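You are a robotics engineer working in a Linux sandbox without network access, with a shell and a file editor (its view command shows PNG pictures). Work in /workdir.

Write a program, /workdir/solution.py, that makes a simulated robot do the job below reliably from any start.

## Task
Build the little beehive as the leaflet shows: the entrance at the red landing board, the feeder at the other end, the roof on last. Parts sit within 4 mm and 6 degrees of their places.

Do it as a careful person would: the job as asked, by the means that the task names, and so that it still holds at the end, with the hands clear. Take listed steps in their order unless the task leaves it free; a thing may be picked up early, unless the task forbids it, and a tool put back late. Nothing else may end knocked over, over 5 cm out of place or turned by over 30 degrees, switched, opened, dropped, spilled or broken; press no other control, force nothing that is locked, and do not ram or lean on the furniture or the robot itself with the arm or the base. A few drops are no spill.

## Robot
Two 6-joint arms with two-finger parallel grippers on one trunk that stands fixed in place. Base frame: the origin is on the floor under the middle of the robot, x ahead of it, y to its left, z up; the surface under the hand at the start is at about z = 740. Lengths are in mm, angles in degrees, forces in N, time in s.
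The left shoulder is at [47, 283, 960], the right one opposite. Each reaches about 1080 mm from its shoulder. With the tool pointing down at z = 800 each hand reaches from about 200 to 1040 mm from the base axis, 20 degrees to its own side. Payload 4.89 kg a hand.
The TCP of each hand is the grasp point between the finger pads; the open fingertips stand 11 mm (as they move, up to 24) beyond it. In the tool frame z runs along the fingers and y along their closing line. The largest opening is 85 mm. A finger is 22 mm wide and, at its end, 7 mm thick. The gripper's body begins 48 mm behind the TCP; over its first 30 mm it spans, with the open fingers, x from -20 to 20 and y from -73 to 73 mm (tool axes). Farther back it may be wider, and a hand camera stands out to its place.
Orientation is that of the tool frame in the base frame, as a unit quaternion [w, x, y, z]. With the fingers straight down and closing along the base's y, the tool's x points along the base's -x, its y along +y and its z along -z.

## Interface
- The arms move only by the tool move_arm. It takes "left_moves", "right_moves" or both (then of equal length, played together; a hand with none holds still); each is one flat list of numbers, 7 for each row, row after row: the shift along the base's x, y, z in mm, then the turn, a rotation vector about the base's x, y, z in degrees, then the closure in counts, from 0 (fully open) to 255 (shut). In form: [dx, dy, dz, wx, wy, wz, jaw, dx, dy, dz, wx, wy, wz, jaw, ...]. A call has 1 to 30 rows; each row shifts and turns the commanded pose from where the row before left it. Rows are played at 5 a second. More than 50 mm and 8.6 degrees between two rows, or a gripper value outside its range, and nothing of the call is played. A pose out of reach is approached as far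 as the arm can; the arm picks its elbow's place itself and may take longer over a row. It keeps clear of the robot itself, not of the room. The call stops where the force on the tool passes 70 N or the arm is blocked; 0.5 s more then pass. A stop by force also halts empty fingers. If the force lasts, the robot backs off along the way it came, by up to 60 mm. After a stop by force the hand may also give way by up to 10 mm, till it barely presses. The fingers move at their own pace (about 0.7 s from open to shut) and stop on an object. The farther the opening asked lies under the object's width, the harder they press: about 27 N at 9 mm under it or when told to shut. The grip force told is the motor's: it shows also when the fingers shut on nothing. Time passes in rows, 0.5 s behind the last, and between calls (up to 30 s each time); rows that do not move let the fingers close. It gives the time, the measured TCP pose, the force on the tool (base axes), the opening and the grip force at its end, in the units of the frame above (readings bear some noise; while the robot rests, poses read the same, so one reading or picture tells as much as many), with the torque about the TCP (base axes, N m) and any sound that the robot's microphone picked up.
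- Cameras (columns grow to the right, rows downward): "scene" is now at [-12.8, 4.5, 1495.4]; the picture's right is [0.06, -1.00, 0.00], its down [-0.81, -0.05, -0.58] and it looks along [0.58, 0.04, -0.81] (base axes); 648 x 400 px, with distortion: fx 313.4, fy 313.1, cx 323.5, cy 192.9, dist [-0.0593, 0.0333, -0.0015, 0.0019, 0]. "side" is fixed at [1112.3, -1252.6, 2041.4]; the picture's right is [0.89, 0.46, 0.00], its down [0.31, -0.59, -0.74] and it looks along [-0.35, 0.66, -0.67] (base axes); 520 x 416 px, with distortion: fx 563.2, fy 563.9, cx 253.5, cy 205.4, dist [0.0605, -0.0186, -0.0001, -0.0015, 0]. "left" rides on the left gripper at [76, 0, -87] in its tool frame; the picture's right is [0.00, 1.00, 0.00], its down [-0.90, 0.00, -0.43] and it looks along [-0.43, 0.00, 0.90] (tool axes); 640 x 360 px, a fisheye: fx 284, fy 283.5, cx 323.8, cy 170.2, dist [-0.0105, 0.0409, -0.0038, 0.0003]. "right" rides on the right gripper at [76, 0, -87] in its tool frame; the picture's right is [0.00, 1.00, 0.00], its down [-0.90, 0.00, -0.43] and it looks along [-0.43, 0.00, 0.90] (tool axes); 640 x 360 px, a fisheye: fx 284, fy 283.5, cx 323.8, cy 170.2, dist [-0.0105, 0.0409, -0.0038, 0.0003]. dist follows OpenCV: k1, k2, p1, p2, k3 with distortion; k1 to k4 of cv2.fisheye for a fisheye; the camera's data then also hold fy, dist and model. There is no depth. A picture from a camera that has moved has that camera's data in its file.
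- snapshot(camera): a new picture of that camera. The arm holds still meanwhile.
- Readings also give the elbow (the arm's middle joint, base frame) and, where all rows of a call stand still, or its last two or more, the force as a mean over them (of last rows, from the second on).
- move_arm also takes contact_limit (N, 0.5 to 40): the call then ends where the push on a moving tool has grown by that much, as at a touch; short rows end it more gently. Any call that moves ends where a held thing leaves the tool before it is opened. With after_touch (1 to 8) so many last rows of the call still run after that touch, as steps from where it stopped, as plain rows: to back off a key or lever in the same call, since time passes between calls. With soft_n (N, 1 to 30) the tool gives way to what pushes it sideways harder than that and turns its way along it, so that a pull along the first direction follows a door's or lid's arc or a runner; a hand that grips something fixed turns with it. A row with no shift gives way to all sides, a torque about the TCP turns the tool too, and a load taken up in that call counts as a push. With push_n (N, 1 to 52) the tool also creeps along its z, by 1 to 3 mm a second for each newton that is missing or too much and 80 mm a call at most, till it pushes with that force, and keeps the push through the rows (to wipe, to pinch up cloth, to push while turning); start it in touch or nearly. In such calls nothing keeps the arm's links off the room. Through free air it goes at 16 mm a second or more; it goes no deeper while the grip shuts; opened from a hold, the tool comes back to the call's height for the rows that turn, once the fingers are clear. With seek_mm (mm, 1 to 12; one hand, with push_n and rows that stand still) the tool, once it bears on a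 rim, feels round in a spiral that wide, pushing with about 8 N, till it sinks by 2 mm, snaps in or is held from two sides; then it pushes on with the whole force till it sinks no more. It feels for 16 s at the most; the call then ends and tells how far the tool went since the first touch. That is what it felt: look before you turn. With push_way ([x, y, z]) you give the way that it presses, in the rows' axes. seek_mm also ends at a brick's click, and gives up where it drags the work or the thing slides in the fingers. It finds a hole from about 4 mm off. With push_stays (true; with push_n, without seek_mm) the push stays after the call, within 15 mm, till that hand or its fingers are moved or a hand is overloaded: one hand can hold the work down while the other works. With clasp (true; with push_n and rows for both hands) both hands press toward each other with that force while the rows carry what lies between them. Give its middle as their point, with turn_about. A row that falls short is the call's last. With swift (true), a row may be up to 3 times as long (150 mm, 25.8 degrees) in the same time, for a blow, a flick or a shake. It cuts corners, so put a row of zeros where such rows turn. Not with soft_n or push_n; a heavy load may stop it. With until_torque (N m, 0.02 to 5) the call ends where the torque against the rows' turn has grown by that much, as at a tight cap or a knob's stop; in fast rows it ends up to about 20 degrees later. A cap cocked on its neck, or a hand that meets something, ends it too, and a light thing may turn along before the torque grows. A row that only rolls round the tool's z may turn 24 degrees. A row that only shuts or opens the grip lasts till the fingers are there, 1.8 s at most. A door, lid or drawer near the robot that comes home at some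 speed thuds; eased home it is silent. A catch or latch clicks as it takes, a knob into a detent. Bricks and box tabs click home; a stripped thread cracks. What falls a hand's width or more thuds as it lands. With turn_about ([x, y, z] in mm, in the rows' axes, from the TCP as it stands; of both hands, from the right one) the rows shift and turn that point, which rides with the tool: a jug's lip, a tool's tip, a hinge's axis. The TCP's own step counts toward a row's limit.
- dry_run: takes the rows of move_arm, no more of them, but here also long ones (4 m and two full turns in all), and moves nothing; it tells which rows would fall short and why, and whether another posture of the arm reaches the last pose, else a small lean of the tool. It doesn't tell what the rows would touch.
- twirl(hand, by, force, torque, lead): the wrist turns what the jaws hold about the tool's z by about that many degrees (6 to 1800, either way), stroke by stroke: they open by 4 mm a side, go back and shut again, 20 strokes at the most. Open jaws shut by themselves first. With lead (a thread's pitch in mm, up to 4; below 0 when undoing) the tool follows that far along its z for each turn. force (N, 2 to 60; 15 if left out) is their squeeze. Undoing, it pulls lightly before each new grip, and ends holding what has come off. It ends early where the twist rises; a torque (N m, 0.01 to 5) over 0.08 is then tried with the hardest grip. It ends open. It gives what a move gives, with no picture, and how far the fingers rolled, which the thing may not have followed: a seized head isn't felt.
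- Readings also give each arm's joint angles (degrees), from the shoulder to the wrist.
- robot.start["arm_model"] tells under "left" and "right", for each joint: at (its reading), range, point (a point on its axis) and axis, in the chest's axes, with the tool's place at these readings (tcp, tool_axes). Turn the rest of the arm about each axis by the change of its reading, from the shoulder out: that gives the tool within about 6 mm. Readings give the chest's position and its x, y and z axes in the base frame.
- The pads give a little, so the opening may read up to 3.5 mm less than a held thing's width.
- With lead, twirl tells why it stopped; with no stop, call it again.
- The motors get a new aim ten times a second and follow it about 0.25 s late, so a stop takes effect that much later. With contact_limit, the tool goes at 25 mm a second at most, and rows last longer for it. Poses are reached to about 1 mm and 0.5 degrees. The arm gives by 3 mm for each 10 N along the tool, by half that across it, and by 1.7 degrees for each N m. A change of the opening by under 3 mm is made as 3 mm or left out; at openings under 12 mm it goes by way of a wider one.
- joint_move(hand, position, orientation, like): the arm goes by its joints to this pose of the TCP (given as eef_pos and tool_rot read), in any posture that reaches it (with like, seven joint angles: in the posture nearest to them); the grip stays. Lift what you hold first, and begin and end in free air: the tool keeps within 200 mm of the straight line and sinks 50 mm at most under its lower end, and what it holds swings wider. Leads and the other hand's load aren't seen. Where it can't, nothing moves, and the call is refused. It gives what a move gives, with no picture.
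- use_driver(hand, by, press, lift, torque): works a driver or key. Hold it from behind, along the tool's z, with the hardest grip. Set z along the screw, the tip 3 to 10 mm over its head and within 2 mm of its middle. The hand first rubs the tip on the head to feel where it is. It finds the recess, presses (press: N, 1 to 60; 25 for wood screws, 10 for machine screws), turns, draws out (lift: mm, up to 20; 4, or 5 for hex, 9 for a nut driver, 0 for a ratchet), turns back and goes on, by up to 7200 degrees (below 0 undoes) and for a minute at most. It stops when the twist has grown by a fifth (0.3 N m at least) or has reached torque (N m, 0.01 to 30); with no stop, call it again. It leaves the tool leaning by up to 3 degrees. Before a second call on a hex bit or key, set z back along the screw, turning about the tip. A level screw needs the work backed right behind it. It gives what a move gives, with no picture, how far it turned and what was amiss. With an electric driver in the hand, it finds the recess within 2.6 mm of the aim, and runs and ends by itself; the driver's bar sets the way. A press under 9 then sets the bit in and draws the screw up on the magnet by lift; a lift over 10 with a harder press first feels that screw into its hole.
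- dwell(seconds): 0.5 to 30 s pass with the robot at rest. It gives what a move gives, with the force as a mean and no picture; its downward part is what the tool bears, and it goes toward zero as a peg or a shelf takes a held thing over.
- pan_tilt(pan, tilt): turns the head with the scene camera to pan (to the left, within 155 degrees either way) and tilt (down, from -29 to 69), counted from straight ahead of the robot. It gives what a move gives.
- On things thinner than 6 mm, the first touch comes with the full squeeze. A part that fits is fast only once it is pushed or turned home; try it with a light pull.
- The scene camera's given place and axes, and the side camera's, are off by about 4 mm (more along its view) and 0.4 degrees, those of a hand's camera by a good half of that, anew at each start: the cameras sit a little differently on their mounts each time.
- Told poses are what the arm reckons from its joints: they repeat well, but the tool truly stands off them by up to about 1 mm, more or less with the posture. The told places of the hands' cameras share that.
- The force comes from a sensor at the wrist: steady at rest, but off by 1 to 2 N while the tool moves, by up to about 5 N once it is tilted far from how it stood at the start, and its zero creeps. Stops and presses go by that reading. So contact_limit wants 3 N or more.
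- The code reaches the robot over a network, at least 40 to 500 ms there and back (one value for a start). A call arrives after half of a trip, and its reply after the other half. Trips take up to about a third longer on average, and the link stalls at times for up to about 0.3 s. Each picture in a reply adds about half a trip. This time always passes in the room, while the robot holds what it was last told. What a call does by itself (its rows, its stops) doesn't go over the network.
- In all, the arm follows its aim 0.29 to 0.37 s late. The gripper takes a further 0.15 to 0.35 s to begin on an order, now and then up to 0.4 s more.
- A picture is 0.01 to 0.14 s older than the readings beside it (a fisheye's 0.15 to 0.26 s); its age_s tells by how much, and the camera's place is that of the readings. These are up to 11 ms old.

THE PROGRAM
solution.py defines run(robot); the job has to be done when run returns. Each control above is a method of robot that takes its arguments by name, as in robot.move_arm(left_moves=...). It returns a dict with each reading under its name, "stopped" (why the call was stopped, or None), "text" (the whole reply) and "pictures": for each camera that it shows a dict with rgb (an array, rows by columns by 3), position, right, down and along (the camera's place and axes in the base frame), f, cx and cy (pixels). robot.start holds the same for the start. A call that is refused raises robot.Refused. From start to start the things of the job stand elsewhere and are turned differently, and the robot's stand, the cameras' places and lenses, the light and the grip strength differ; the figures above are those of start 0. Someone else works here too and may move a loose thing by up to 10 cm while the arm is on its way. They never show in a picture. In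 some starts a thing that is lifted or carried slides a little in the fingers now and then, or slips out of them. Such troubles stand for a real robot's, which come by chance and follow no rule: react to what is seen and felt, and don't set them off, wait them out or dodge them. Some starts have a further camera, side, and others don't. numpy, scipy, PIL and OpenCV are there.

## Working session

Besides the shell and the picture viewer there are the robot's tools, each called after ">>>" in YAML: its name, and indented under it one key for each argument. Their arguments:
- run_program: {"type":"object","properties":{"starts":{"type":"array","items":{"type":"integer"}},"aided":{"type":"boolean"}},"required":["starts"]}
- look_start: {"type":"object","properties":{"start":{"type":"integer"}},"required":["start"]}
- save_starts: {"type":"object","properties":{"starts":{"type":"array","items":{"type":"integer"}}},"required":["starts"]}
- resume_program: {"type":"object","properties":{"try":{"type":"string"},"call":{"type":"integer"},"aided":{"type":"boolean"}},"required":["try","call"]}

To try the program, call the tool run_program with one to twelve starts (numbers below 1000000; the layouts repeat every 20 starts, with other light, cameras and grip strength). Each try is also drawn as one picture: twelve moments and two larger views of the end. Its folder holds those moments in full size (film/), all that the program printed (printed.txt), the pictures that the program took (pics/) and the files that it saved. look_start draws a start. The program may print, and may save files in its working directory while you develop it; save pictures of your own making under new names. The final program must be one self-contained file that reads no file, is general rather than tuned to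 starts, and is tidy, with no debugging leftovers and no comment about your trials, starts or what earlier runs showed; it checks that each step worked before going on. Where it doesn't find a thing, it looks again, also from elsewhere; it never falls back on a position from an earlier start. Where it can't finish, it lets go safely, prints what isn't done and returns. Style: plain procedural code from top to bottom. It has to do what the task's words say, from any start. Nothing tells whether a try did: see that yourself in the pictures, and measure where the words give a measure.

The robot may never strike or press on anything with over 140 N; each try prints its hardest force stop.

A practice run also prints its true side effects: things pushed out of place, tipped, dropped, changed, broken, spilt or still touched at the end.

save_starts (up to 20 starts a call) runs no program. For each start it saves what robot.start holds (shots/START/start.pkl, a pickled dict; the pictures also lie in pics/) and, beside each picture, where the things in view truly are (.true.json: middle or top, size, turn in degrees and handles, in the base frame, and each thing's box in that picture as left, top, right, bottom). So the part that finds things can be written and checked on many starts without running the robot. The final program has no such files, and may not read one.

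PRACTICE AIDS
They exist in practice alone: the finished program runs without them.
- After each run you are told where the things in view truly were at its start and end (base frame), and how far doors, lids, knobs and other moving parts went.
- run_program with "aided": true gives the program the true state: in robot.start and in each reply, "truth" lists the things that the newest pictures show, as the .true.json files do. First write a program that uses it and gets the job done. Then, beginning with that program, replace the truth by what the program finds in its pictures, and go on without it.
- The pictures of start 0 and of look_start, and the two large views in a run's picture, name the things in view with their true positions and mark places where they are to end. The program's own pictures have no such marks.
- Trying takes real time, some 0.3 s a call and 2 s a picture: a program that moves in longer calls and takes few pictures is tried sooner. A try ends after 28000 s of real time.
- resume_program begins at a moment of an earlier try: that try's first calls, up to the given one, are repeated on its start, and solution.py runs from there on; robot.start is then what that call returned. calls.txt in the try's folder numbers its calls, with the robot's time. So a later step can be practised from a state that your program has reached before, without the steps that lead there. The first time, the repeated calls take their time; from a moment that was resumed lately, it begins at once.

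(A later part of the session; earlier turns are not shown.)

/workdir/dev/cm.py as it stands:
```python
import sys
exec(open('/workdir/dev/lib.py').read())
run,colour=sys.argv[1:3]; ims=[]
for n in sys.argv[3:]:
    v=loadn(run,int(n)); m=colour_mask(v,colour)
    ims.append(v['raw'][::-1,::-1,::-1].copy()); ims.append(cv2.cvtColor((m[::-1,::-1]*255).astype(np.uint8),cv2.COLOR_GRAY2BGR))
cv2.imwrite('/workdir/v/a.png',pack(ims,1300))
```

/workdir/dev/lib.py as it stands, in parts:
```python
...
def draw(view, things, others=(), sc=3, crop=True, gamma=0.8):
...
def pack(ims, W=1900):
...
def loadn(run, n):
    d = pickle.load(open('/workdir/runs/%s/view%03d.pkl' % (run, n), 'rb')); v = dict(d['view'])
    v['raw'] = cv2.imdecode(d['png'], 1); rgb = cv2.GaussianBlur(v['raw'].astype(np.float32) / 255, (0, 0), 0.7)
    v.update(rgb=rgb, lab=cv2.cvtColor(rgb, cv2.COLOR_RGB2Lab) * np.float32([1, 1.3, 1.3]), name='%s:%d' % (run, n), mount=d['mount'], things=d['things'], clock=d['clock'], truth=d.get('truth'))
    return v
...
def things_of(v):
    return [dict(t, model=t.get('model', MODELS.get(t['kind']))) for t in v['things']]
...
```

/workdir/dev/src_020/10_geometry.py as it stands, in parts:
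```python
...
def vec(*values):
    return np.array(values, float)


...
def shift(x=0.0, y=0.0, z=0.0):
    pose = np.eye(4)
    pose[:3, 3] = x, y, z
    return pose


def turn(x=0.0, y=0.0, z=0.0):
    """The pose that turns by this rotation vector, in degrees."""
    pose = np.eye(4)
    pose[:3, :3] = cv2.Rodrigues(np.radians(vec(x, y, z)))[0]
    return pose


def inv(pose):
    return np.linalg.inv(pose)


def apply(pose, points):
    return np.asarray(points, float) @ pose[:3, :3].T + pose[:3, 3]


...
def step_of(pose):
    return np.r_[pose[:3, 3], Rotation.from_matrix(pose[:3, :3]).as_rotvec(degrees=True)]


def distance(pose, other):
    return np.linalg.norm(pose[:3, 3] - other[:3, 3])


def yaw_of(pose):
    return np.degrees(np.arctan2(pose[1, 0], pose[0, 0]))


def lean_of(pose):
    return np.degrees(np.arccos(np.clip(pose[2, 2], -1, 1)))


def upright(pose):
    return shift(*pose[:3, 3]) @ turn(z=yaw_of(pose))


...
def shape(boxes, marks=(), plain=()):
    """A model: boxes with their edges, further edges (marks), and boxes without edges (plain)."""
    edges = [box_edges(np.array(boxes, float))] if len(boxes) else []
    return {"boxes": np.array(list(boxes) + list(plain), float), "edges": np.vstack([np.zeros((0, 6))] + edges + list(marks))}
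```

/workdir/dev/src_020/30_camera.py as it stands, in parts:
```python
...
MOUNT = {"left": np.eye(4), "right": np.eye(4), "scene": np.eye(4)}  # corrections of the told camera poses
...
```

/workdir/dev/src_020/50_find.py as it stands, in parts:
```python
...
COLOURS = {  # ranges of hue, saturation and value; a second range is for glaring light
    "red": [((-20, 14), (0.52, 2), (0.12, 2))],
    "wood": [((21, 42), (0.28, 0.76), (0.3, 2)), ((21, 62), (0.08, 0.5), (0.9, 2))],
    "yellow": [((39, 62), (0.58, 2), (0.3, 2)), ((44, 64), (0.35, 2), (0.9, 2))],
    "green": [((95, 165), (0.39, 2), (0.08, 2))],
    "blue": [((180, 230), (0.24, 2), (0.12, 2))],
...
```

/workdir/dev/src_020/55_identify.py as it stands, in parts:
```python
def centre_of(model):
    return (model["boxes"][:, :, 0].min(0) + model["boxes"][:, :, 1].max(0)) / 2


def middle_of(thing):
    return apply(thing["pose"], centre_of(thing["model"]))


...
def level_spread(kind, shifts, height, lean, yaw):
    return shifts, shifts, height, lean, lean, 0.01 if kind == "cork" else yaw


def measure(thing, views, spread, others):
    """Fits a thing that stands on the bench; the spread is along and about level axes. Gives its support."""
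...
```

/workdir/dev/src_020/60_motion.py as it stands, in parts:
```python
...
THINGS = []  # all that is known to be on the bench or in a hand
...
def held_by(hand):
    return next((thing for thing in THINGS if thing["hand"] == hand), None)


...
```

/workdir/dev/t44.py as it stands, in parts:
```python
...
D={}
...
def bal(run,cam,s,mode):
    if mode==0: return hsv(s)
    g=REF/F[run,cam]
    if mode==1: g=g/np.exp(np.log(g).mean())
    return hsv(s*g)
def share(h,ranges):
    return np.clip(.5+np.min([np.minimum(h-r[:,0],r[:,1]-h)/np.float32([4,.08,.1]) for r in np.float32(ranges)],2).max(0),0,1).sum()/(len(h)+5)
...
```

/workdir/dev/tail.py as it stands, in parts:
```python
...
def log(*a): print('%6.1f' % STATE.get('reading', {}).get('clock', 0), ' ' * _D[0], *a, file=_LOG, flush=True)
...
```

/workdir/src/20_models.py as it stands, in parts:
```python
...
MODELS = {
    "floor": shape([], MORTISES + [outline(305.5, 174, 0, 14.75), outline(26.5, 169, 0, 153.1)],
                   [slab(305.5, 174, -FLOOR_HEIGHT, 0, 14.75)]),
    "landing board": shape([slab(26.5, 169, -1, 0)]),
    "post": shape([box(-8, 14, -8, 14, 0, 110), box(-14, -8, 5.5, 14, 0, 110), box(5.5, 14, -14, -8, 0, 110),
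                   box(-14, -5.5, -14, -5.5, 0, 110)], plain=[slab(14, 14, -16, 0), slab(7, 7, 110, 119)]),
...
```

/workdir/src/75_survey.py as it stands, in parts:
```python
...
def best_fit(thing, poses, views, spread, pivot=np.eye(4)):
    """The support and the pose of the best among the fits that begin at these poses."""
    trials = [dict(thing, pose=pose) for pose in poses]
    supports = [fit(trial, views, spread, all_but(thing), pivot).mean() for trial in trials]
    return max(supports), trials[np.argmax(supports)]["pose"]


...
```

```bash
cd /workdir; python dev/cm.py 021_start79 wood 23 19; python - <<'EOF'
exec(open('/workdir/dev/t44.py').read().split("if __name__")[0])
for k in (('post','sits'),('post','take')):
    L=sorted([(round(float(share(bal(r,c,s,1),COLOURS['wood'])),2),r,n,len(s),np.median(bal(r,c,s,1),0).round(2).tolist()) for r,n,c,s in D[k]])
    for l in L[:8]: print(k,l)
EOF
grep "STOP" runs/021_start79/log.txt | grep -v " cl" | cut -c1-400; grep -B12 "passed its limit" runs/021_start79/log.txt | cut -c1-200
```

```text
('post', 'sits') (0.29, '021_start79', 170, 143, [36.599998474121094, 0.6000000238418579, 0.2199999988079071])
('post', 'sits') (0.48, '021_start79', 182, 145, [34.099998474121094, 0.6000000238418579, 0.30000001192092896])
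('post', 'sits') (0.56, '020_start4', 38, 144, [33.709999084472656, 0.5299999713897705, 0.3499999940395355])
('post', 'sits') (0.57, '019_start13', 106, 143, [31.959999084472656, 0.5899999737739563, 0.3700000047683716])
('post', 'sits') (0.58, '021_start71', 24, 145, [32.27000045776367, 0.5600000023841858, 0.38999998569488525])
('post', 'sits') (0.59, '011_start14', 24, 145, [32.91999816894531, 0.5400000214576721, 0.4099999964237213])
('post', 'sits') (0.59, '013_start31', 22, 145, [32.439998626708984, 0.5400000214576721, 0.38999998569488525])
('post', 'sits') (0.59, '020_start11', 24, 145, [32.20000076293945, 0.5600000023841858, 0.38999998569488525])
('post', 'take') (0.48, '019_start13', 89, 145, [33.18000030517578, 0.550000011920929, 0.3100000023841858])
('post', 'take') (0.5, '020_start4', 24, 145, [34.099998474121094, 0.5299999713897705, 0.3100000023841858])
('post', 'take') (0.52, '020_start18', 21, 145, [31.809999465942383, 0.5600000023841858, 0.3199999928474426])
('post', 'take') (0.53, '013_start31', 23, 145, [33.209999084472656, 0.550000011920929, 0.33000001311302185])
('post', 'take') (0.53, '021_start79', 173, 145, [34.689998626708984, 0.5400000214576721, 0.3400000035762787])
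('post', 'take') (0.54, '019_start13', 19, 145, [33.220001220703125, 0.550000011920929, 0.33000001311302185])
('post', 'take') (0.54, '020_start18', 26, 145, [31.969999313354492, 0.5600000023841858, 0.3400000035762787])
('post', 'take') (0.55, '011_start14', 22, 145, [33.459999084472656, 0.550000011920929, 0.3400000035762787])
 632.4     . 198 l 22  [605.7, -109.6, 970.8] err [3.3, -2.1, 66.9] [-0.7, -0.9, -0.1] F [-0.2, 0.8, 3.9] [-0.05, -0.11, 0.01] w 30.4 39.0 STOP row 19 (left hand): the force on the tool passed its limit at 83 N (the readings are from after the stop); the commanded pose is now the measured one
 606.6   > take (left, post[370.1, 72.5, 757.0, -0.1, 0.3, -90.7]m0.51, grip[0.0, -0.0, 93.9, 180.0, 0.0, -0.0])
 614.4    . 191 l 30  [371.5, 70.6, 907.4] err [1.0, -1.2, -0.4] [-0.0, -0.1, 0.1] F [-0.3, -0.3, 0.2] [0.06, -0.05, 0.02] w 84.8 0.0 
 614.4    LOOK 79 left 
 614.4    fit post  d [-0.35, -0.14, -0.0, 0.05, -0.03, 0.49] sup 0.48 n 110 [370.0, 72.8, 757.0, -0.1, 0.2, -90.2]
 617.4    . 193 l 4  [371.5, 70.6, 907.4] err [0.0, 0.0, 0.0] [0.0, 0.0, -0.0] F [-0.4, 0.0, -0.1] [0.01, -0.06, 0.02] w 41.9 0.0 
 619.1    . 194 l 4  [370.3, 72.7, 895.3] err [0.1, 0.4, 0.5] [0.0, -0.0, 0.0] F [-0.2, -0.1, -0.3] [0.03, -0.03, 0.01] w 41.9 0.0 
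 623.3    . 195 l 16 cl6 [370.4, 72.6, 851.4] err [0.3, 0.1, 0.6] [0.0, -0.0, 0.0] F [-0.3, 0.4, 0.0] [-0.05, -0.05, 0.02] w 41.9 0.0 
 625.6    . 196 l 4  [370.4, 72.6, 851.4] err [0.0, 0.0, 0.0] [0.0, 0.0, 0.0] F [-0.3, 0.6, 0.1] [-0.07, -0.07, 0.02] w 28.2 39.0 
 627.7    . 197 l 6  [370.3, 72.5, 876.0] err [-0.1, -0.1, -0.4] [0.0, 0.0, 0.0] F [-0.3, 0.2, -1.4] [-0.01, -0.06, 0.0] w 28.2 40.0 
 627.7   < take True post[0.1, 0.0, 94.4, 180.0, 0.0, -0.0]m0.48
 627.7   > deliver (post[0.1, 0.0, 94.4, 180.0, 0.0, -0.0]m0.48, floor[535.5, 10.4, 763.5, 0.0, 0.0, -90.1], [118.0, 67.0, 0.0, 0.0, 0.0, 0.0])
 627.7    > lower (post[0.1, 0.0, 94.4, 180.0, 0.0, -0.0]m0.48, floor[535.5, 10.4, 763.5, 0.0, 0.0, -90.1], [118.0, 67.0, 0.0, 0.0, 0.0, 0.0])
 632.4     . 198 l 22  [605.7, -109.6, 970.8] err [3.3, -2.1, 66.9] [-0.7, -0.9, -0.1] F [-0.2, 0.8, 3.9] [-0.05, -0.11, 0.01] w 30.4 39.0 STOP row 19 (left hand): the force on the tool passed its lim
```

View /workdir/v/a.png

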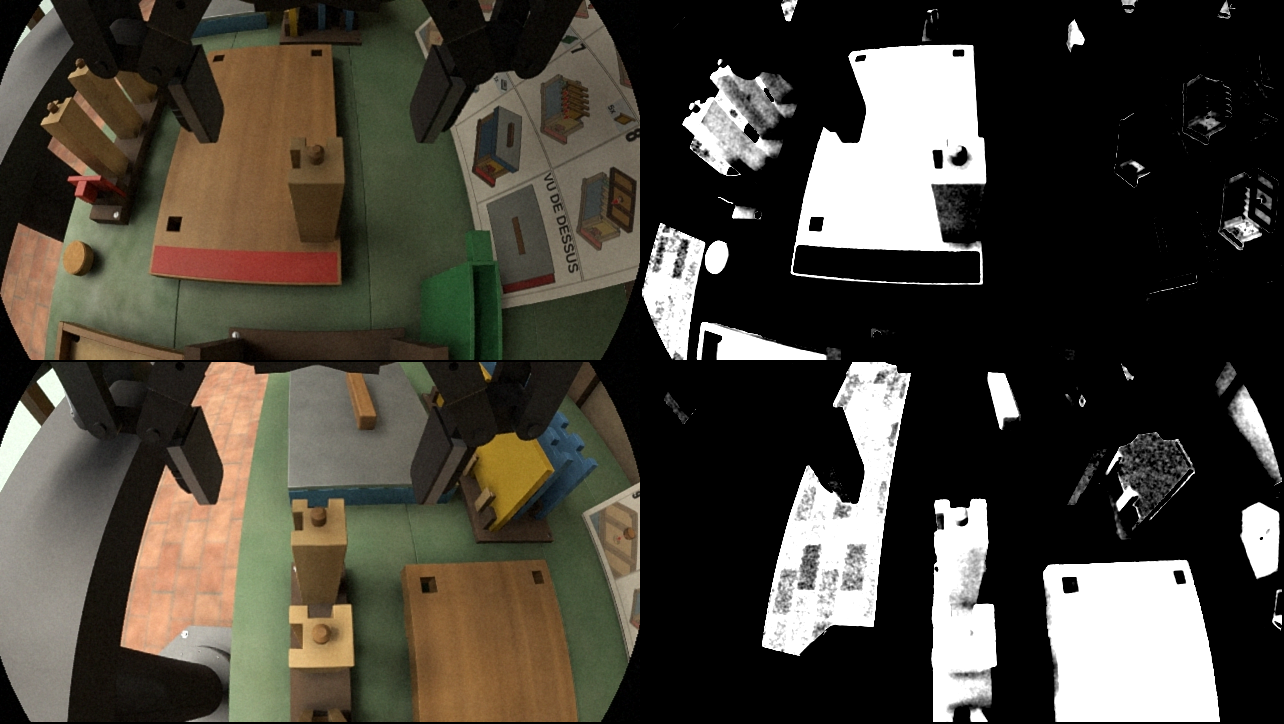

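```bash
cd /workdir; f() { awk -v a=$2 -v b=$3 '$1>=a && $1<b' runs/$1/log.txt | grep -v "^ *[0-9.]* *\([<>] sight\|[<>] park\|> find\|> choose\)" | cut -c1-${4:-200}; }; f 021_start71 565 700 | grep -v "best floor" | sed 's/STOP.*/STOP/' | head -75 | cut -c1-175
```

```text
 565.7     . 232 l 4  [435.2, -8.6, 912.8] err [0.2, 0.1, 0.0] [0.1, -0.2, 0.0] F [-0.1, 0.8, -0.5] [-0.11, 0.01, -0.03] w 85.3 0.0 
 565.7    < let_go None
 565.7    > sits (left, entrance wall[435.4, -8.8, 764.2, -0.1, 0.2, 0.2]m0.54, floor[435.1, 109.2, 764.0, 0.0, -0.0, -89.9])
 565.7     LOOK 63 left 
 565.7     best entrance wall  1 d [0.1, -0.3, -0.2, 0.1, 0.1, -0.0] sup 0.54
 565.7     best entrance wall  18 d [-3.2, 0.0, 2.9, -0.0, -4.2, 0.1] sup 0.49
 565.7    < sits True entrance wall[435.4, -9.0, 763.9, 0.1, 0.0, 0.1]m0.54
 565.7   < deliver True
 565.7  < fit_part True
 565.7  > fit_part (slide, [125.5, 0.0, 0.0, 0.0, 0.0, 90.0])
 565.7   < choose None
 565.7   < choose None
 565.7   < choose None
 565.7   < choose (left, slide[269.9, 24.3, 758.3, 0.0, 0.1, -179.9]m0.62, grip[-0.0, -20.6, 54.9, -180.0, 14.0, -90.0], [125.5, 0.0, 0.0, 0.0, 0.0, 90.0])
 565.7   > take (left, slide[269.9, 24.3, 758.3, 0.0, 0.1, -179.9]m0.62, grip[-0.0, -20.6, 54.9, -180.0, 14.0, -90.0])
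 573.7    . 235 l 22  [268.9, 55.7, 856.7] err [-0.9, -0.2, -0.2] [0.1, 0.4, -0.1] F [0.1, 1.0, 0.5] [-0.12, 0.02, 0.02] w 85.3 0.0 
 573.7    LOOK 64 left 
 573.7    fit slide  d [0.44, 0.08, -0.17, 1.18, 0.47, 0.2] sup 0.65 n 91 [269.7, 23.8, 758.3, 1.2, 0.5, -179.7]
 576.4    . 237 l 4  [268.8, 55.7, 856.7] err [-0.1, 0.0, 0.0] [-0.0, -0.3, -0.0] F [-0.1, 1.2, 0.0] [-0.18, 0.0, 0.01] w 21.8 0.0 
 578.5    . 238 l 7  [269.1, 50.4, 831.4] err [0.2, -0.1, 0.3] [-0.2, 0.1, -0.3] F [-0.2, 1.1, 0.1] [-0.14, -0.02, 0.04] w 21.8 0.0 
 581.1    . 239 l 9 cl6 [268.9, 45.8, 812.4] err [-0.2, 0.3, -0.4] [0.0, -0.2, 0.1] F [-0.1, 0.7, 0.1] [-0.1, 0.01, 0.02] w 21.8 0.0 
 583.3    . 240 l 4  [268.9, 45.8, 812.3] err [0.0, 0.0, -0.1] [-0.0, -0.0, 0.0] F [0.0, 1.1, -0.1] [-0.15, 0.04, 0.01] w 13.9 41.0 
 585.3    . 241 l 6  [269.0, 45.8, 837.0] err [0.1, 0.0, -0.3] [-0.0, -0.0, 0.0] F [-0.2, 1.1, -0.3] [-0.16, 0.0, 0.01] w 13.9 40.0 
 585.3   < take True slide[-7.1, 0.0, 58.0, 166.0, 0.0, -90.0]m0.65
 585.3   > deliver (slide[-7.1, 0.0, 58.0, 166.0, 0.0, -90.0]m0.65, floor[435.5, 109.3, 764.0, 0.0, -0.0, -89.9], [125.5, 0.0, 0.0, 0.0, 0.0, 90.0])
 585.3    > lower (slide[-7.1, 0.0, 58.0, 166.0, 0.0, -90.0]m0.65, floor[435.5, 109.3, 764.0, 0.0, -0.0, -89.9], [125.5, 0.0, 0.0, 0.0, 0.0, 90.0])
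 592.2     . 242 l 30  [425.9, -45.4, 968.0] err [-0.8, -1.5, 0.4] [-0.2, -0.2, 0.1] F [-0.6, 1.1, -0.4] [-0.16, -0.07, -0.02] w 13.9 41.0 
 594.0     . 243 l 5  [435.5, -48.8, 967.3] err [-0.2, 0.2, -0.3] [0.1, 0.2, 0.1] F [-0.7, 0.6, -0.5] [-0.1, -0.1, -0.01] w 13.9 41.0 
 594.0      LOOK 65 left TRUE entrance slide off [0.7, 1.5, -0.8] yaw -0.2 tilt 3
 594.0      best slide left 1 d [0.1, 0.0, 0.3, -0.0, -0.0, 0.0] sup 0.16
 594.0      best slide left 3 d [0.2, 0.0, -8.8, 0.0, -0.3, -0.0] sup 0.37
 594.0      best slide left 4 d [1.9, 0.0, -10.2, 0.0, 0.1, -0.0] sup 0.38
 600.0     . 245 l 15 cl8 [435.4, -43.8, 872.2] err [0.4, -0.8, 0.8] [0.0, 0.1, 0.2] F [-0.2, 0.9, -0.2] [-0.13, -0.01, 0.02] w 13.9 41.0 
 600.0      LOOK 66 left TRUE entrance slide off [0.7, 1.5, 8.1] yaw -0.2 tilt 2
 600.0      best slide left 1 d [0.1, -0.0, 0.0, -0.0, -0.0, 0.0] sup 0.08
 600.0      best slide left 3 d [-0.1, 0.1, -9.1, 0.0, 0.1, 0.0] sup 0.13
 600.0      best slide left 4 d [9.8, 0.1, 0.3, -0.0, -0.4, 0.0] sup 0.31
 603.0     . 247 l 7 cl8 [435.4, -46.2, 863.1] err [0.6, 0.2, -0.1] [-0.1, -0.0, -0.2] F [-0.3, 0.9, -0.1] [-0.12, -0.05, 0.01] w 13.9 41.0 
 606.1     . 248 l 14 cl8 [434.4, -46.9, 853.0] err [-0.4, -0.5, 3.8] [-0.2, 0.0, -0.2] F [0.0, 0.3, 0.5] [-0.04, -0.01, 0.01] w 13.9 41.0 STOP
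 606.1      LOOK 67 left TRUE entrance wall off [0.7, 9.0, 6.2] yaw 0.2 tilt 2
 606.1      best slide left 1 d [-0.0, 0.1, -0.0, -0.0, -0.0, 0.0] sup 0.25
 606.1      best slide left 3 d [0.2, 0.1, -0.7, 0.0, -0.2, 0.0] sup 0.25
 606.1      best slide left 4 d [2.1, 0.1, -2.0, -0.0, 0.1, 0.0] sup 0.30
 606.1      best slide left 19 d [3.3, 0.0, 3.2, -0.0, 34.1, 0.0] sup 0.28
 606.1     height 25.60 lean 0.1
 608.6     . 250 l 7 cl10 [434.7, -47.6, 852.7] err [-0.3, -1.4, 21.4] [-0.1, 0.0, -0.2] F [0.0, -0.1, 1.8] [-0.05, -0.02, 0.03] w 13.9 41.0 STOP
 610.5     . 251 l 21 cl10 [434.5, -47.3, 852.7] err [-0.5, -1.1, 28.4] [-0.1, -0.0, -0.2] F [0.7, 0.1, 1.9] [-0.06, 0.01, 0.01] w 13.9 41.0 STOP
 610.5     height 25.34 lean 0.1
 612.0     . 252 l 7 cl18 [434.6, -47.8, 852.4] err [-0.4, -1.6, 21.1] [-0.1, 0.0, -0.2] F [-0.1, -0.2, 2.2] [-0.05, -0.03, -0.01] w 13.9 40.0 STOP
 614.3     . 253 l 21 cl18 [434.8, -47.9, 852.2] err [-0.2, -1.7, 27.9] [0.4, -0.0, 0.3] F [0.5, 0.4, 1.6] [-0.01, -0.02, -0.01] w 13.9 41.0 STOP
 614.3     height 25.06 lean 0.4
 616.2     . 254 l 7 cl28 [434.5, -48.5, 851.3] err [-0.5, -2.3, 20.0] [0.3, -0.4, -0.0] F [0.2, 0.2, 1.3] [-0.07, -0.09, -0.02] w 13.9 41.0 STOP
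 619.1     . 255 l 21 cl28 [434.5, -48.3, 851.1] err [-0.5, -2.1, 26.8] [-0.4, -0.2, -0.3] F [0.4, -0.4, 1.8] [-0.01, -0.15, -0.05] w 13.9 41.0 STOP
 619.1     height 23.57 lean 0.4
 619.1    < lower True
 619.1    > let_go (slide[-15.3, 0.3, 68.5, 166.7, -0.0, -90.0]m0.65)
 621.3     . 256 l 4  [434.2, -47.0, 851.1] err [-0.3, 1.3, 0.0] [-0.1, 0.6, 0.1] F [-0.4, 0.5, -0.2] [-0.05, -0.04, 0.0] w 18.7 0.0 
 623.5     . 257 l 7  [434.6, -58.1, 894.1] err [0.3, 0.3, -0.9] [0.1, 0.1, 0.2] F [-0.3, 1.0, -0.9] [-0.1, -0.04, -0.01] w 18.7 0.0 
 626.1     . 258 l 4  [434.6, -58.2, 894.1] err [0.0, -0.1, 0.0] [-0.0, -0.3, -0.1] F [-0.6, 0.5, -0.5] [-0.05, -0.08, -0.01] w 85.3 0.0 
 626.1    < let_go None
 626.1    > sits (left, slide[434.6, -18.1, 787.7, -0.4, -0.2, -0.2]m0.65, floor[434.8, 109.9, 764.1, 0.0, -0.0, -90.0])
 626.1     LOOK 68 left 
 626.1     best slide  1 d [-0.2, -0.4, -0.2, 0.0, -0.0, -0.0] sup 0.04
 626.1     best slide  18 d [0.0, -0.0, 20.0, -0.0, 0.1, 0.0] sup 0.09
 626.1    < sits False slide[434.6, -16.0, 763.9, -0.0, -0.0, 0.0]m0.00
 626.1    > lose (slide[434.6, -16.0, 763.9, -0.0, -0.0, 0.0]m0.00)
 626.1     > search_for (slide, [434.6, -16.0, 763.9, -0.0, -0.0, 0.0])
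 631.0      . 260 l 15  [434.0, -16.0, 1060.4] err [-0.6, 0.0, 0.3] [0.2, -0.3, 0.0] F [-0.5, -0.1, 0.0] [0.01, -0.06, 0.01] w 85.3 0.0 
 631.0      LOOK 69 left 
 635.2      . 262 l 16  [435.5, -16.4, 1060.7] err [0.9, -0.4, 0.6] [-0.0, 0.2, -0.2] F [-0.1, 0.7, 0.0] [-0.09, 0.0, 0.01] w 85.3 0.0 
 635.2      LOOK 70 left 
 639.4      . 264 l 16  [434.7, -15.9, 1059.8] err [0.1, 0.1, -0.3] [0.0, -0.2, 0.4] F [-0.1, 0.8, -0.4] [-0.11, 0.01, 0.02] w 85.3 0.0 
 639.4      LOOK 71 left 
 639.4      < find (slide[430.2, -100.4, 739.8, 15.4, 1.0, 174.9]m0.49)
 645.5       . 266 l 17  [430.0, 599.3, 1079.6] err [0.0, -0.7, -0.5] [-0.1, -0.1, -0.2] F [0.0, 0.5, 0.2] [-0.09, 0.0, 0.02] w 85.3 0.0 
```

```bash
cd /workdir; cat > dev/hv.py <<'EOF'
import sys
exec(open('/workdir/dev/lib.py').read())
ims=[]
for a in sys.argv[2:]:
    run,n=a.split(':'); v=loadn(run,int(n)); MOUNT.update(v['mount']); th=things_of(v); p=[t for t in th if t['hand']==v['camera']]
    ims.append(draw(v,p,th,sc=float(sys.argv[1])))
cv2.imwrite('/workdir/v/a.png',pack(ims,1900))
EOF
for r in 021_start60 021_start61 021_start62 021_start66 021_start67 021_start69 021_start73 021_start78; do awk '/> fit_part \(slide/,/< fit_part/' runs/$r/log.txt | awk '/> lower \(slide.*floor/,/< lower/' | grep -A1 "TRUE entrance slide" | grep -v "^--" | head -2 | cut -c8-100 | tr '\n' ' '; echo $r; done; python dev/hv.py 5 021_start71:65 021_start71:66 021_start60:$(grep "TRUE entrance slide" runs/021_start60/log.txt | tail -3 | head -1 | awk '{print $3}') 021_start73:$(grep "TRUE entrance slide" runs/021_start73/log.txt | head -1 | awk '{print $3}')
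```

```text
     LOOK 67 right TRUE entrance slide off [-0.6, 0.8, -0.9] yaw -0.8 tilt 1      best slide right 1 d [0.3, 0.1, 0.4, 0.0, -0.3, 0.0] sup 0.40 021_start60
     LOOK 67 right TRUE entrance slide off [0.2, 2.4, -0.7] yaw 0.2 tilt 2      best slide right 1 d [0.5, 0.2, 0.8, 0.0, -0.5, 0.0] sup 0.31 021_start61
     LOOK 67 right TRUE entrance slide off [0.2, 1.2, -0.6] yaw 0.0 tilt 1      best slide right 1 d [0.3, 0.0, 0.5, 0.0, -0.3, 0.0] sup 0.32 021_start62
     LOOK 62 right TRUE entrance slide off [-0.1, 0.1, 0.2] yaw -0.3 tilt 1      best slide right 1 d [0.4, 0.1, 0.5, 0.0, -0.3, 0.0] sup 0.42 021_start66
     LOOK 66 right TRUE entrance slide off [0.6, -0.5, 1.7] yaw -0.2 tilt 1      best slide right 1 d [0.3, 0.1, 0.5, 0.0, -0.3, 0.0] sup 0.38 021_start67
     LOOK 71 right TRUE entrance slide off [0.5, 1.3, 0.1] yaw 0.0 tilt 3      best slide right 1 d [0.1, 0.0, 0.2, 0.0, -0.0, 0.0] sup 0.11 021_start69
     LOOK 60 left TRUE entrance slide off [-0.3, 0.5, -0.3] yaw 0.1 tilt 1      best slide left 1 d [0.2, 0.1, 0.2, 0.0, -0.2, 0.0] sup 0.46 021_start73
     LOOK 66 right TRUE entrance slide off [-0.4, 0.8, 0.4] yaw -0.2 tilt 1      best slide right 1 d [0.3, 0.1, 0.5, 0.0, -0.3, 0.0] sup 0.38 021_start78
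```

View /workdir/v/a.png

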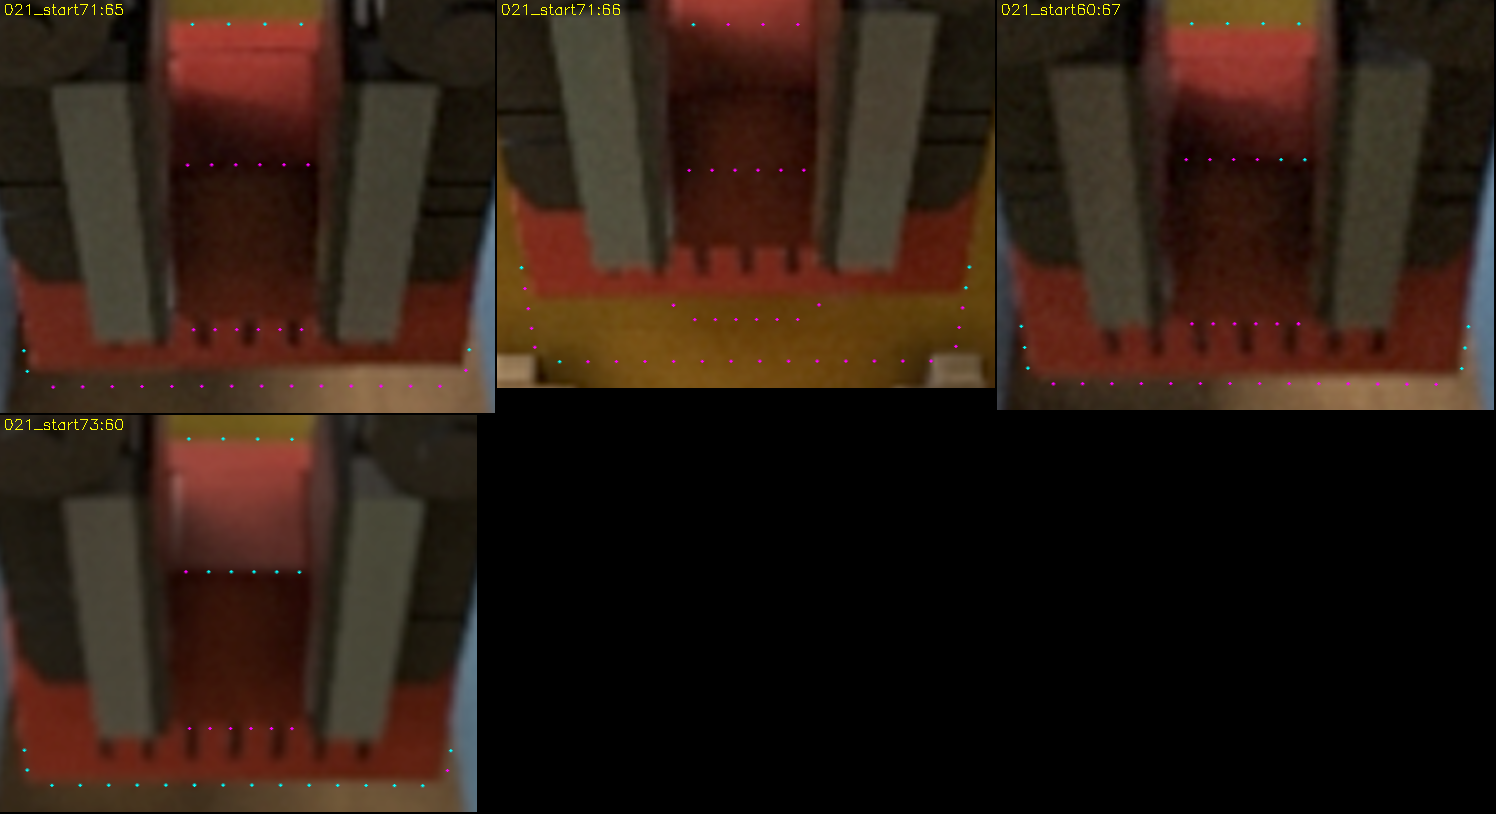

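```bash
cd /workdir; cat > dev/t46.py <<'EOF'
import os; os.environ['OMP_NUM_THREADS']=os.environ['OPENBLAS_NUM_THREADS']='1'
exec(open('/workdir/dev/lib.py').read())
import re,time
cv2.setNumThreads(1)
if os.environ.get('ALT'): exec(open(os.environ['ALT']).read())
NAME={'post':'post','side wall':'side wall','plain wall':'plain','entrance wall':'entrance wall','slide':'slide','feeder':'feeder','frame':'frame','crown board':'crown','cork':'cork','roof':'roof'}
def cases(run,kinds):
    cur=None; out=[]
    for l in open('/workdir/runs/%s/log.txt'%run):
        m=re.search(r'< take True ([a-z ]+)\[',l)
        if m: cur=[] ; out.append((run,m[1],cur))
        m=re.search(r'LOOK (\d+) \w+ TRUE',l)
        if m and cur is not None and len(cur)<3: cur.append(int(m[1]))
        if '< lower' in l: cur=None
    return [c for c in out if c[2] and (not kinds or c[1] in kinds)]
def one(c):
    run,kind,ns=c; pose=None; res=[]
    for n in ns:
        v=loadn(run,n); MOUNT.update(v['mount']); THINGS[:]=things_of(v); part=held_by(v['camera'])
        if not (max(part['grip']['width']-4.5,.5)<v['opening']<part['grip']['width']+3): break
        if pose is not None: part['pose']=pose
        p0=part['pose']; sup=measure_held(part,v); pose=part['pose']; P=v['tool']@pose; cc=apply(P,centre_of(part['model']))
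        ts=[t for t in v['truth'] if NAME[kind] in t['name']]
        tr=min(ts,key=lambda t:np.linalg.norm(cc-t['centre'])) if ts else None
        if tr is None or np.linalg.norm(tr['centre']-cc)>30: off=vec(0,0,0); tl=0
        else: off=(tr['centre']-cc); tl=tr['tilt']-lean_of(P)
        res.append((run,n,kind,part['grip']['width'],off,tl,sup,distance(pose,p0),np.linalg.norm(step_of(inv(p0)@pose)[3:])))
    return res
if __name__=='__main__':
    from multiprocessing import Pool
    kinds=[k for k in sys.argv[1].split(',') if k]
    runs=[os.path.basename(p) for a in sys.argv[2:] for p in sorted(glob.glob('/workdir/runs/'+a))]
    R=[x for r in Pool().map(one,[c for r in runs for c in cases(r,kinds)]) for x in r]
    for k,w in sorted({(r[2],r[3]) for r in R}):
        rs=[r for r in R if r[2:4]==(k,w)]
        print(k,w,len(rs),'rms',np.sqrt(np.mean([r[4]**2 for r in rs],0)),'tilt %.2f'%np.sqrt(np.mean([r[5]**2 for r in rs])),'sup',np.percentile([r[6] for r in rs],[0,10,50]))
    for r in R:
        if np.linalg.norm(r[4][:2])>2.7 or abs(r[4][2])>3.3 or abs(r[5])>2.5 or r[7]>3: print(r[0],r[1],r[2],r[3],r[4].round(1),'tilt %.1f sup %.2f moved %.1f %.1f'%r[5:])
EOF
cat > /tmp/alt1.py <<'EOF'
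def measure_held(part, view):
    grip = part["grip"]
    gripped = inv(grip["pose"])
    pads = view["tool"] @ gripped @ grip["pads"]
    pads = inv(view["tool"]) @ shift(*pads[:3, 3]) @ turn(z=yaw_of(pads @ turn(z=90)) - 90)
    def best(start, moves, spread):
        return best_fit(part, [pads @ move @ inv(pads) @ start for move in moves], [view], spread, inv(start) @ pads)
    support, pose = best(part["pose"], [np.eye(4)], (0.3, 0.3, 0.4, 0.15, 0.3, 0.2))
    for anew, moves, spread, margin in (
            (False, [turn(y=a) for a in (-2,2)], (0.5, 0.3, 0.6, 0.15, 1.0, 0.2), 0.07),
            (True, [shift(z=-way) for way in np.arange(0, grip["depth"] - 1, 4)], (0.3, 0.3, 1.2, 0.15, 0.4, 0.2), 0.07),
            (False, [shift(way) for way in (-9, -4, 4, 9)], (1.5, 0.3, 1.5, 0.15, 0.6, 0.2), 0.13),
            (False, [turn(y=angle) for angle in range(-36, 37, 4)] if support < 0.3 else [np.eye(4)], (1.5, 0.4, 3, 0.4, 1.5, 0.4), 0.15)):
        s, p = best(gripped if anew else pose, moves, spread)
        if s > support + margin:
            support, pose = s, p
    part["pose"] = pose
    return support
EOF
time python dev/t46.py slide '01[1369]_*' '02[01]_*'; ALT=/tmp/alt1.py python dev/t46.py slide '01[1369]_*' '02[01]_*'
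```

```text
slide 14 107 rms [0.43 2.19 2.43] tilt 1.35 sup [0.25 0.3  0.4 ]
013_start18 53 slide 14 [-0.2 -2.2  1.5] tilt 0.7 sup 0.45 moved 3.3 0.4
013_start18 54 slide 14 [ 0.1 -2.8  2.2] tilt 1.3 sup 0.41 moved 0.0 0.0
013_start20 53 slide 14 [0.4 1.  1.9] tilt 3.7 sup 0.39 moved 2.6 0.1
013_start20 54 slide 14 [-0.2 -3.8  2.4] tilt 3.0 sup 0.31 moved 4.8 0.7
013_start29 68 slide 14 [-0.1 -7.3  8.2] tilt -2.7 sup 0.42 moved 11.0 0.0
013_start29 69 slide 14 [-0.  -7.   7.9] tilt -2.6 sup 0.40 moved 0.0 0.0
013_start29 81 slide 14 [0.5 2.3 3.5] tilt 1.6 sup 0.46 moved 9.8 0.1
013_start29 82 slide 14 [ 0.1 -1.9  1.9] tilt -2.0 sup 0.46 moved 5.3 0.6
013_start31 50 slide 14 [-0.5  2.9 -0.1] tilt 2.8 sup 0.33 moved 1.0 0.3
013_start31 51 slide 14 [-0.2 -2.6  1.1] tilt 2.5 sup 0.30 moved 5.4 0.6
013_start34 64 slide 14 [ 0.1  1.4 -0.3] tilt 2.7 sup 0.43 moved 0.3 0.2
013_start34 65 slide 14 [ 0.3 -1.   0.7] tilt 0.6 sup 0.41 moved 3.7 2.7
016_start49 73 slide 14 [0.  1.1 6.3] tilt 0.5 sup 0.45 moved 6.7 0.4
016_start49 74 slide 14 [ 0.6 -3.7  3.3] tilt 1.7 sup 0.41 moved 6.2 0.3
016_start49 75 slide 14 [ 0.3 -3.6  3.3] tilt -0.3 sup 0.32 moved 0.1 0.0
016_start51 71 slide 14 [0.5 1.7 7. ] tilt 1.7 sup 0.38 moved 7.5 0.0
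016_start51 72 slide 14 [ 0.6 -7.5  6.7] tilt 1.6 sup 0.43 moved 9.3 0.0
016_start51 73 slide 14 [ 0.6 -5.2  5.5] tilt -1.1 sup 0.32 moved 2.8 0.2
021_start61 67 slide 14 [ 0.3 -1.2  1.2] tilt 1.1 sup 0.48 moved 4.3 0.8
021_start62 67 slide 14 [0.1 1.6 6. ] tilt 0.3 sup 0.44 moved 6.8 0.5
021_start62 68 slide 14 [-0.4 -4.   2.7] tilt 1.8 sup 0.46 moved 6.3 0.4
021_start62 69 slide 14 [ 0.4 -3.4  3.1] tilt 0.6 sup 0.33 moved 0.1 0.0
021_start69 71 slide 14 [ 0.4  3.6 -1.4] tilt -8.0 sup 0.45 moved 6.9 11.1
021_start69 72 slide 14 [0.4 0.2 0.5] tilt -0.4 sup 0.36 moved 9.4 13.6
021_start71 65 slide 14 [0.6 1.2 7.9] tilt 2.6 sup 0.37 moved 8.7 0.3
021_start71 66 slide 14 [ 0.8 -8.4  7.8] tilt 1.7 sup 0.31 moved 10.2 0.4
021_start71 67 slide 14 [ 0.6 -9.1  7.2] tilt 1.8 sup 0.25 moved 0.1 0.0
slide 14 107 rms [0.43 1.27 1.31] tilt 1.77 sup [0.2  0.29 0.42]
013_start18 54 slide 14 [ 0.3 -0.5  0.3] tilt 0.9 sup 0.39 moved 3.2 3.8
013_start20 53 slide 14 [0.3 1.9 0.1] tilt 2.5 sup 0.37 moved 1.8 1.8
013_start20 54 slide 14 [-0.3 -0.1 -0.4] tilt 1.0 sup 0.41 moved 4.1 4.4
013_start29 81 slide 14 [0.5 2.5 3.2] tilt 1.6 sup 0.46 moved 9.5 0.1
013_start29 82 slide 14 [ 0.   1.6 -3.6] tilt -2.2 sup 0.40 moved 6.2 0.4
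013_start29 83 slide 14 [ 0.3  1.4 -4. ] tilt -2.0 sup 0.41 moved 0.1 0.1
013_start31 50 slide 14 [-0.5  2.9 -0.1] tilt 2.8 sup 0.33 moved 1.0 0.3
013_start31 51 slide 14 [-0.2  1.1 -0.8] tilt -0.7 sup 0.33 moved 3.4 3.8
013_start34 64 slide 14 [ 0.1  1.4 -0.3] tilt 2.7 sup 0.43 moved 0.3 0.2
016_start49 73 slide 14 [-0.   0.9  6.6] tilt 0.5 sup 0.45 moved 6.9 0.4
016_start49 74 slide 14 [ 0.3  1.1 -1.4] tilt 1.3 sup 0.33 moved 7.9 0.7
021_start69 71 slide 14 [ 0.4  3.9 -1.6] tilt -7.4 sup 0.46 moved 7.0 10.5
021_start69 72 slide 14 [ 0.2  1.1 -1.2] tilt 2.0 sup 0.24 moved 8.1 10.6
021_start69 73 slide 14 [ 0.4  0.9 -1.9] tilt -2.7 sup 0.25 moved 0.1 0.1
021_start71 65 slide 14 [ 0.6  5.3 -3.2] tilt -8.1 sup 0.48 moved 8.5 11.2
021_start71 66 slide 14 [ 0.6  5.5 -3.1] tilt -9.5 sup 0.20 moved 0.1 0.1
021_start71 67 slide 14 [ 0.5  4.1 -3.9] tilt -6.7 sup 0.26 moved 2.1 3.1
real	0m12.540s
user	0m21.823s
sys	0m0.263s
```

```bash
cd /workdir; cat > dev/t47.py <<'EOF'
exec(open('/workdir/dev/lib.py').read())
import re
for p in sorted(glob.glob('/workdir/runs/01[369]_*')+glob.glob('/workdir/runs/02[01]_*')):
    run=p.split('/')[-1]; L=open(p+'/log.txt').read().split('\n')
    for i,l in enumerate(L):
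        if re.search(r'> take \(\w+, slide',l) and 'grip[' in l:
            seg=L[i:i+40]; n=[int(re.search(r'LOOK (\d+)',s)[1]) for s in seg if 'LOOK' in s][:2]
            ft=[s for s in seg if 'fit slide' in s]
            if len(n)<2 or not ft: continue
            v0,v1=loadn(run,n[0]),loadn(run,n[1]); part=[t for t in v1['things'] if t['hand']]
            if not part or part[0]['grip']['width']!=14 or not v0['truth']: continue
            t0=[t for t in v0['truth'] if 'slide' in t['name']]; t1=[t for t in v1['truth'] if 'slide' in t['name']]
            P=v1['tool']@part[0]['pose']; H=part[0]['home']; c=centre_of(MODELS['slide'])
            print(run,'holder tilt',t0 and t0[0]['tilt'],'est',ft[0].split('[')[-1][-22:],'off',t0 and ((t0[0]['centre']-apply(H,c))@H[:3,:3]).round(1),'| hand tilt',t1 and t1[0]['tilt'],'off',t1 and ((t1[0]['centre']-apply(P,c))@P[:3,:3]).round(1))
EOF
python dev/t47.py; python - <<'EOF'
exec(open('/workdir/dev/lib.py').read())
v=loadn('021_start71',65); print([t for t in v['truth'] if 'slide' in t['name']])
EOF
```

```text
013_start13 holder tilt 2 est 57.4, 1.3, -0.9, -0.2] off [-0.7 -0.4  0.8] | hand tilt 1 off [-0.4 -0.7  0.9]
013_start15 holder tilt 2 est 57.9, 1.2, -0.5, -0.3] off [ 0.2 -1.4  0.3] | hand tilt 1 off [-0.1 -1.6  0.4]
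013_start16 holder tilt 2 est 57.6, 1.5, -0.5, -0.4] off [1.  0.6 0.7] | hand tilt 1 off [-0.2  0.7  0.2]
013_start17 holder tilt 2 est 57.8, 1.1, -0.6, -0.2] off [-0.7 -0.2  0.4] | hand tilt 2 off [-0.2  0.4 -0.4]
013_start18 holder tilt 2 est 57.6, 1.0, -0.2, -0.4] off [0.5 0.4 0.5] | hand tilt 1 off [-0.2  0.6  0.1]
013_start20 holder tilt 4 est 7.9, 0.4, 0.3, -179.4] off [0.3 1.2 0.1] | hand tilt 4 off [ 0.4  1.1 -0.7]
013_start22 holder tilt 4 est .1, 0.4, -0.1, -179.8] off [-0.6  1.3 -0. ] | hand tilt 0 off [ 0.6  0.7 -1.2]
013_start23 holder tilt 2 est 58.3, 0.6, -0.1, -0.2] off [ 0.   0.5 -0.2] | hand tilt 2 off [-0.4  0.1 -0.9]
013_start27 holder tilt 2 est 57.0, 0.5, -0.2, -0.2] off [ 0.1 -0.7  1.1] | hand tilt 2 off [-0.6 -1.1  1. ]
013_start29 holder tilt 2 est 757.6, 0.4, 0.0, -0.4] off [0.5 0.4 0.4] | hand tilt 2 off [0.1 0.1 0.4]
013_start29 holder tilt 3 est 64.4, 1.0, -0.2, -0.7] off [ 0.2  2.6 -6.3] | hand tilt 2 off [ 0.5  2.3 -6.2]
013_start31 holder tilt 4 est 8.1, 0.4, 0.2, -179.2] off [ 0.6  1.2 -1.1] | hand tilt 3 off [-0.4  2.4 -0.8]
013_start34 holder tilt 4 est 58.0, 0.3, -0.2, -0.0] off [0.1 1.5 0.1] | hand tilt 3 off [-0.   1.2 -0.4]
016_start41 holder tilt 4 est 8.8, 2.4, 0.6, -179.6] off [ 0.9  1.6 -0.5] | hand tilt 1 off [ 0.1  1.9 -0.6]
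016_start42 holder tilt 4 est 8.7, 3.2, 0.0, -179.9] off [-0.1  0.3 -0.3] | hand tilt 0 off [-0.2  0.8 -0.5]
016_start43 holder tilt 2 est 757.9, 2.1, -0.3, 0.2] off [ 0.6 -0.3  0.3] | hand tilt 1 off [-0.2 -0.1 -0.2]
016_start44 holder tilt 2 est 57.9, 1.6, -0.5, -0.1] off [ 0.3 -0.   0.4] | hand tilt 1 off [ 0.1 -0.5  0.2]
016_start45 holder tilt 2 est 57.2, 1.3, -0.4, -0.4] off [0.2 0.3 1. ] | hand tilt 1 off [-0.7  0.4  0.9]
016_start46 holder tilt 2 est 57.4, 1.8, -0.5, -0.3] off [-0.5 -0.2  0.8] | hand tilt 0 off [-0.3  0.4  0.3]
016_start47 holder tilt 2 est 57.5, 2.2, -0.4, -0.2] off [0.7 0.1 0.8] | hand tilt 1 off [-0.7 -0.1  0.5]
016_start48 holder tilt 2 est 58.0, 2.1, -0.6, -0.4] off [0.3 0.  0.2] | hand tilt 0 off [ 0.4 -0.2  0.3]
016_start49 holder tilt 4 est 58.4, 2.3, -1.0, -0.4] off [-0.3  1.2 -0.2] | hand tilt 1 off [-0.3  0.7 -0.3]
016_start51 holder tilt 4 est 8.3, 2.0, 0.6, -179.6] off [ 0.   2.1 -0.1] | hand tilt 2 off [ 0.5  1.8 -0.6]
016_start53 holder tilt 2 est 58.5, 2.4, -0.2, -0.1] off [-0.6  0.1 -0.1] | hand tilt 0 off [-0.1  0.2 -0.3]
016_start55 holder tilt 2 est 57.1, 2.0, -0.4, -0.2] off [ 0.9 -0.3  1.2] | hand tilt 1 off [ 0.2 -0.5  0.9]
020_start0 holder tilt 4 est 8.1, 2.1, 0.2, -179.4] off [ 0.   0.5 -0.1] | hand tilt 1 off [ 0.3  0.6 -0.5]
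020_start17 holder tilt 2 est 57.8, 1.7, -0.7, -0.3] off [-0.7  0.2  1.2] | hand tilt 1 off [-0.5  0.6  1.1]
020_start18 holder tilt 2 est 57.8, 2.0, -0.2, -0.4] off [0.1 0.3 1.7] | hand tilt 0 off [0.3 0.2 1.4]
020_start19 holder tilt 2 est 57.9, 1.5, -0.2, -0.0] off [0.8 0.2 0.3] | hand tilt 1 off [0.8 0.3 0.7]
020_start3 holder tilt 2 est 58.4, 1.2, -0.7, -0.1] off [-0.5  0.3 -0.3] | hand tilt 1 off [-0.3  0.2 -0.7]
021_start60 holder tilt 4 est 8.8, 2.5, 0.5, -179.7] off [ 1.1  1.  -0.5] | hand tilt 1 off [-0.6  0.8 -0.9]
021_start61 holder tilt 4 est 8.6, 1.9, -0.3, 179.9] off [ 0.1  1.5 -0.4] | hand tilt 2 off [ 0.2  2.4 -0.7]
021_start62 holder tilt 4 est 8.7, 2.4, 0.4, -179.9] off [ 0.8  1.1 -0.4] | hand tilt 1 off [ 0.1  1.3 -0.6]
021_start66 holder tilt 2 est 57.4, 1.5, -0.4, -0.2] off [ 0.2 -0.3  0.7] | hand tilt 1 off [-0.   0.1  0.2]
021_start67 holder tilt 2 est 756.9, 1.4, -0.3, 0.0] off [0.1 0.  1.4] | hand tilt 1 off [ 0.7 -0.6  1.7]
021_start69 holder tilt 4 est 57.7, 1.4, -0.6, -0.1] off [0.3 1.8 0.5] | hand tilt 3 off [0.5 1.3 0.2]
021_start71 holder tilt 4 est 8.3, 1.2, 0.5, -179.7] off [ 0.4  0.9 -0. ] | hand tilt 3 off [ 0.6  1.5 -0.8]
021_start73 holder tilt 2 est 58.2, 1.9, -0.5, -0.2] off [ 0.4  0.3 -0.1] | hand tilt 1 off [-0.3  0.5 -0.3]
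021_start78 holder tilt 2 est 57.2, 1.6, -0.3, -0.3] off [0.3 0.5 1.1] | hand tilt 1 off [-0.4  0.8  0.4]
[{'name': 'entrance slide', 'centre': [436.0, -35.0, 935.0], 'size': [50.0, 22.0, 46.0], 'yaw': 0.0, 'tilt': 3, 'foot_top_z': [911.0, 959.0]}]
```

```bash
cd /workdir; cat > dev/t48.py <<'EOF'
exec(open('/workdir/dev/lib.py').read())
import re
rows=[]
for p in sorted(glob.glob('/workdir/runs/01[369]_*')+glob.glob('/workdir/runs/02[01]_*')):
    run=p.split('/')[-1]; L=open(p+'/log.txt').read().split('\n')
    for i,l in enumerate(L):
        if re.search(r'> take \(\w+, slide',l) and 'grip[' in l:
            n=[int(re.search(r'LOOK (\d+)',s)[1]) for s in L[i:i+40] if 'LOOK' in s][0]
            v=loadn(run,n); MOUNT.update(v['mount']); th=things_of(v); s=[t for t in th if t['kind']=='slide'][0]
            t0=[t for t in v['truth'] or [] if 'slide' in t['name']]
            if lean_of(s['pose'])>10 or not t0: continue
            out=[]
            for lean0,sp in ((None,1.5),(None,3),(None,5),(3,1.5),(3,3)):
                t=dict(s)
                if lean0: t['pose']=upright(s['pose'])@shift(z=0)@turn(x=lean0)
                sup=measure(t,[v],level_spread('slide',1.5,.3,sp,1),[x for x in th if x is not s]).mean()
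                e=Rotation.from_matrix(t['pose'][:3,:3]).as_euler('xyz',degrees=True)
                out.append((e[0],e[1],sup,((t0[0]['centre']-middle_of(t))@t['pose'][:3,:3])[1]))
            rows.append((t0[0]['tilt'],out))
for tl in (2,4):
    A=np.array([o for t,o in rows if t==tl]); print(tl,len(A))
    for j in range(A.shape[1]): print('  ',A[:,j].mean(0),A[:,j].std(0),A[:,j,0].min().round(1),A[:,j,0].max().round(1))
EOF
python dev/t48.py
```

```text
2 24
   [ 1.7  -0.45  0.68 -0.05] [0.27 0.16 0.03 0.46] 1.2 2.2
   [ 2.02 -0.46  0.68 -0.15] [0.3  0.17 0.03 0.46] 1.4 2.5
   [ 2.15 -0.47  0.68 -0.19] [0.35 0.17 0.03 0.45] 1.4 2.7
   [ 2.42 -0.38  0.69 -0.49] [0.25 0.14 0.02 0.44] 2.0 2.9
   [ 2.17 -0.43  0.69 -0.43] [0.35 0.17 0.03 0.44] 1.6 2.8
4 14
   [2.04 0.12 0.6  1.2 ] [0.53 0.49 0.03 0.43] 1.2 2.9
   [3.17 0.08 0.62 0.82] [0.85 0.46 0.03 0.47] 1.6 4.5
   [3.55 0.04 0.62 0.68] [1.02 0.45 0.03 0.48] 1.8 5.1
   [3.32 0.02 0.63 0.43] [0.52 0.34 0.03 0.39] 2.4 4.1
   [3.5  0.01 0.64 0.38] [0.84 0.38 0.03 0.42] 2.0 4.8
```

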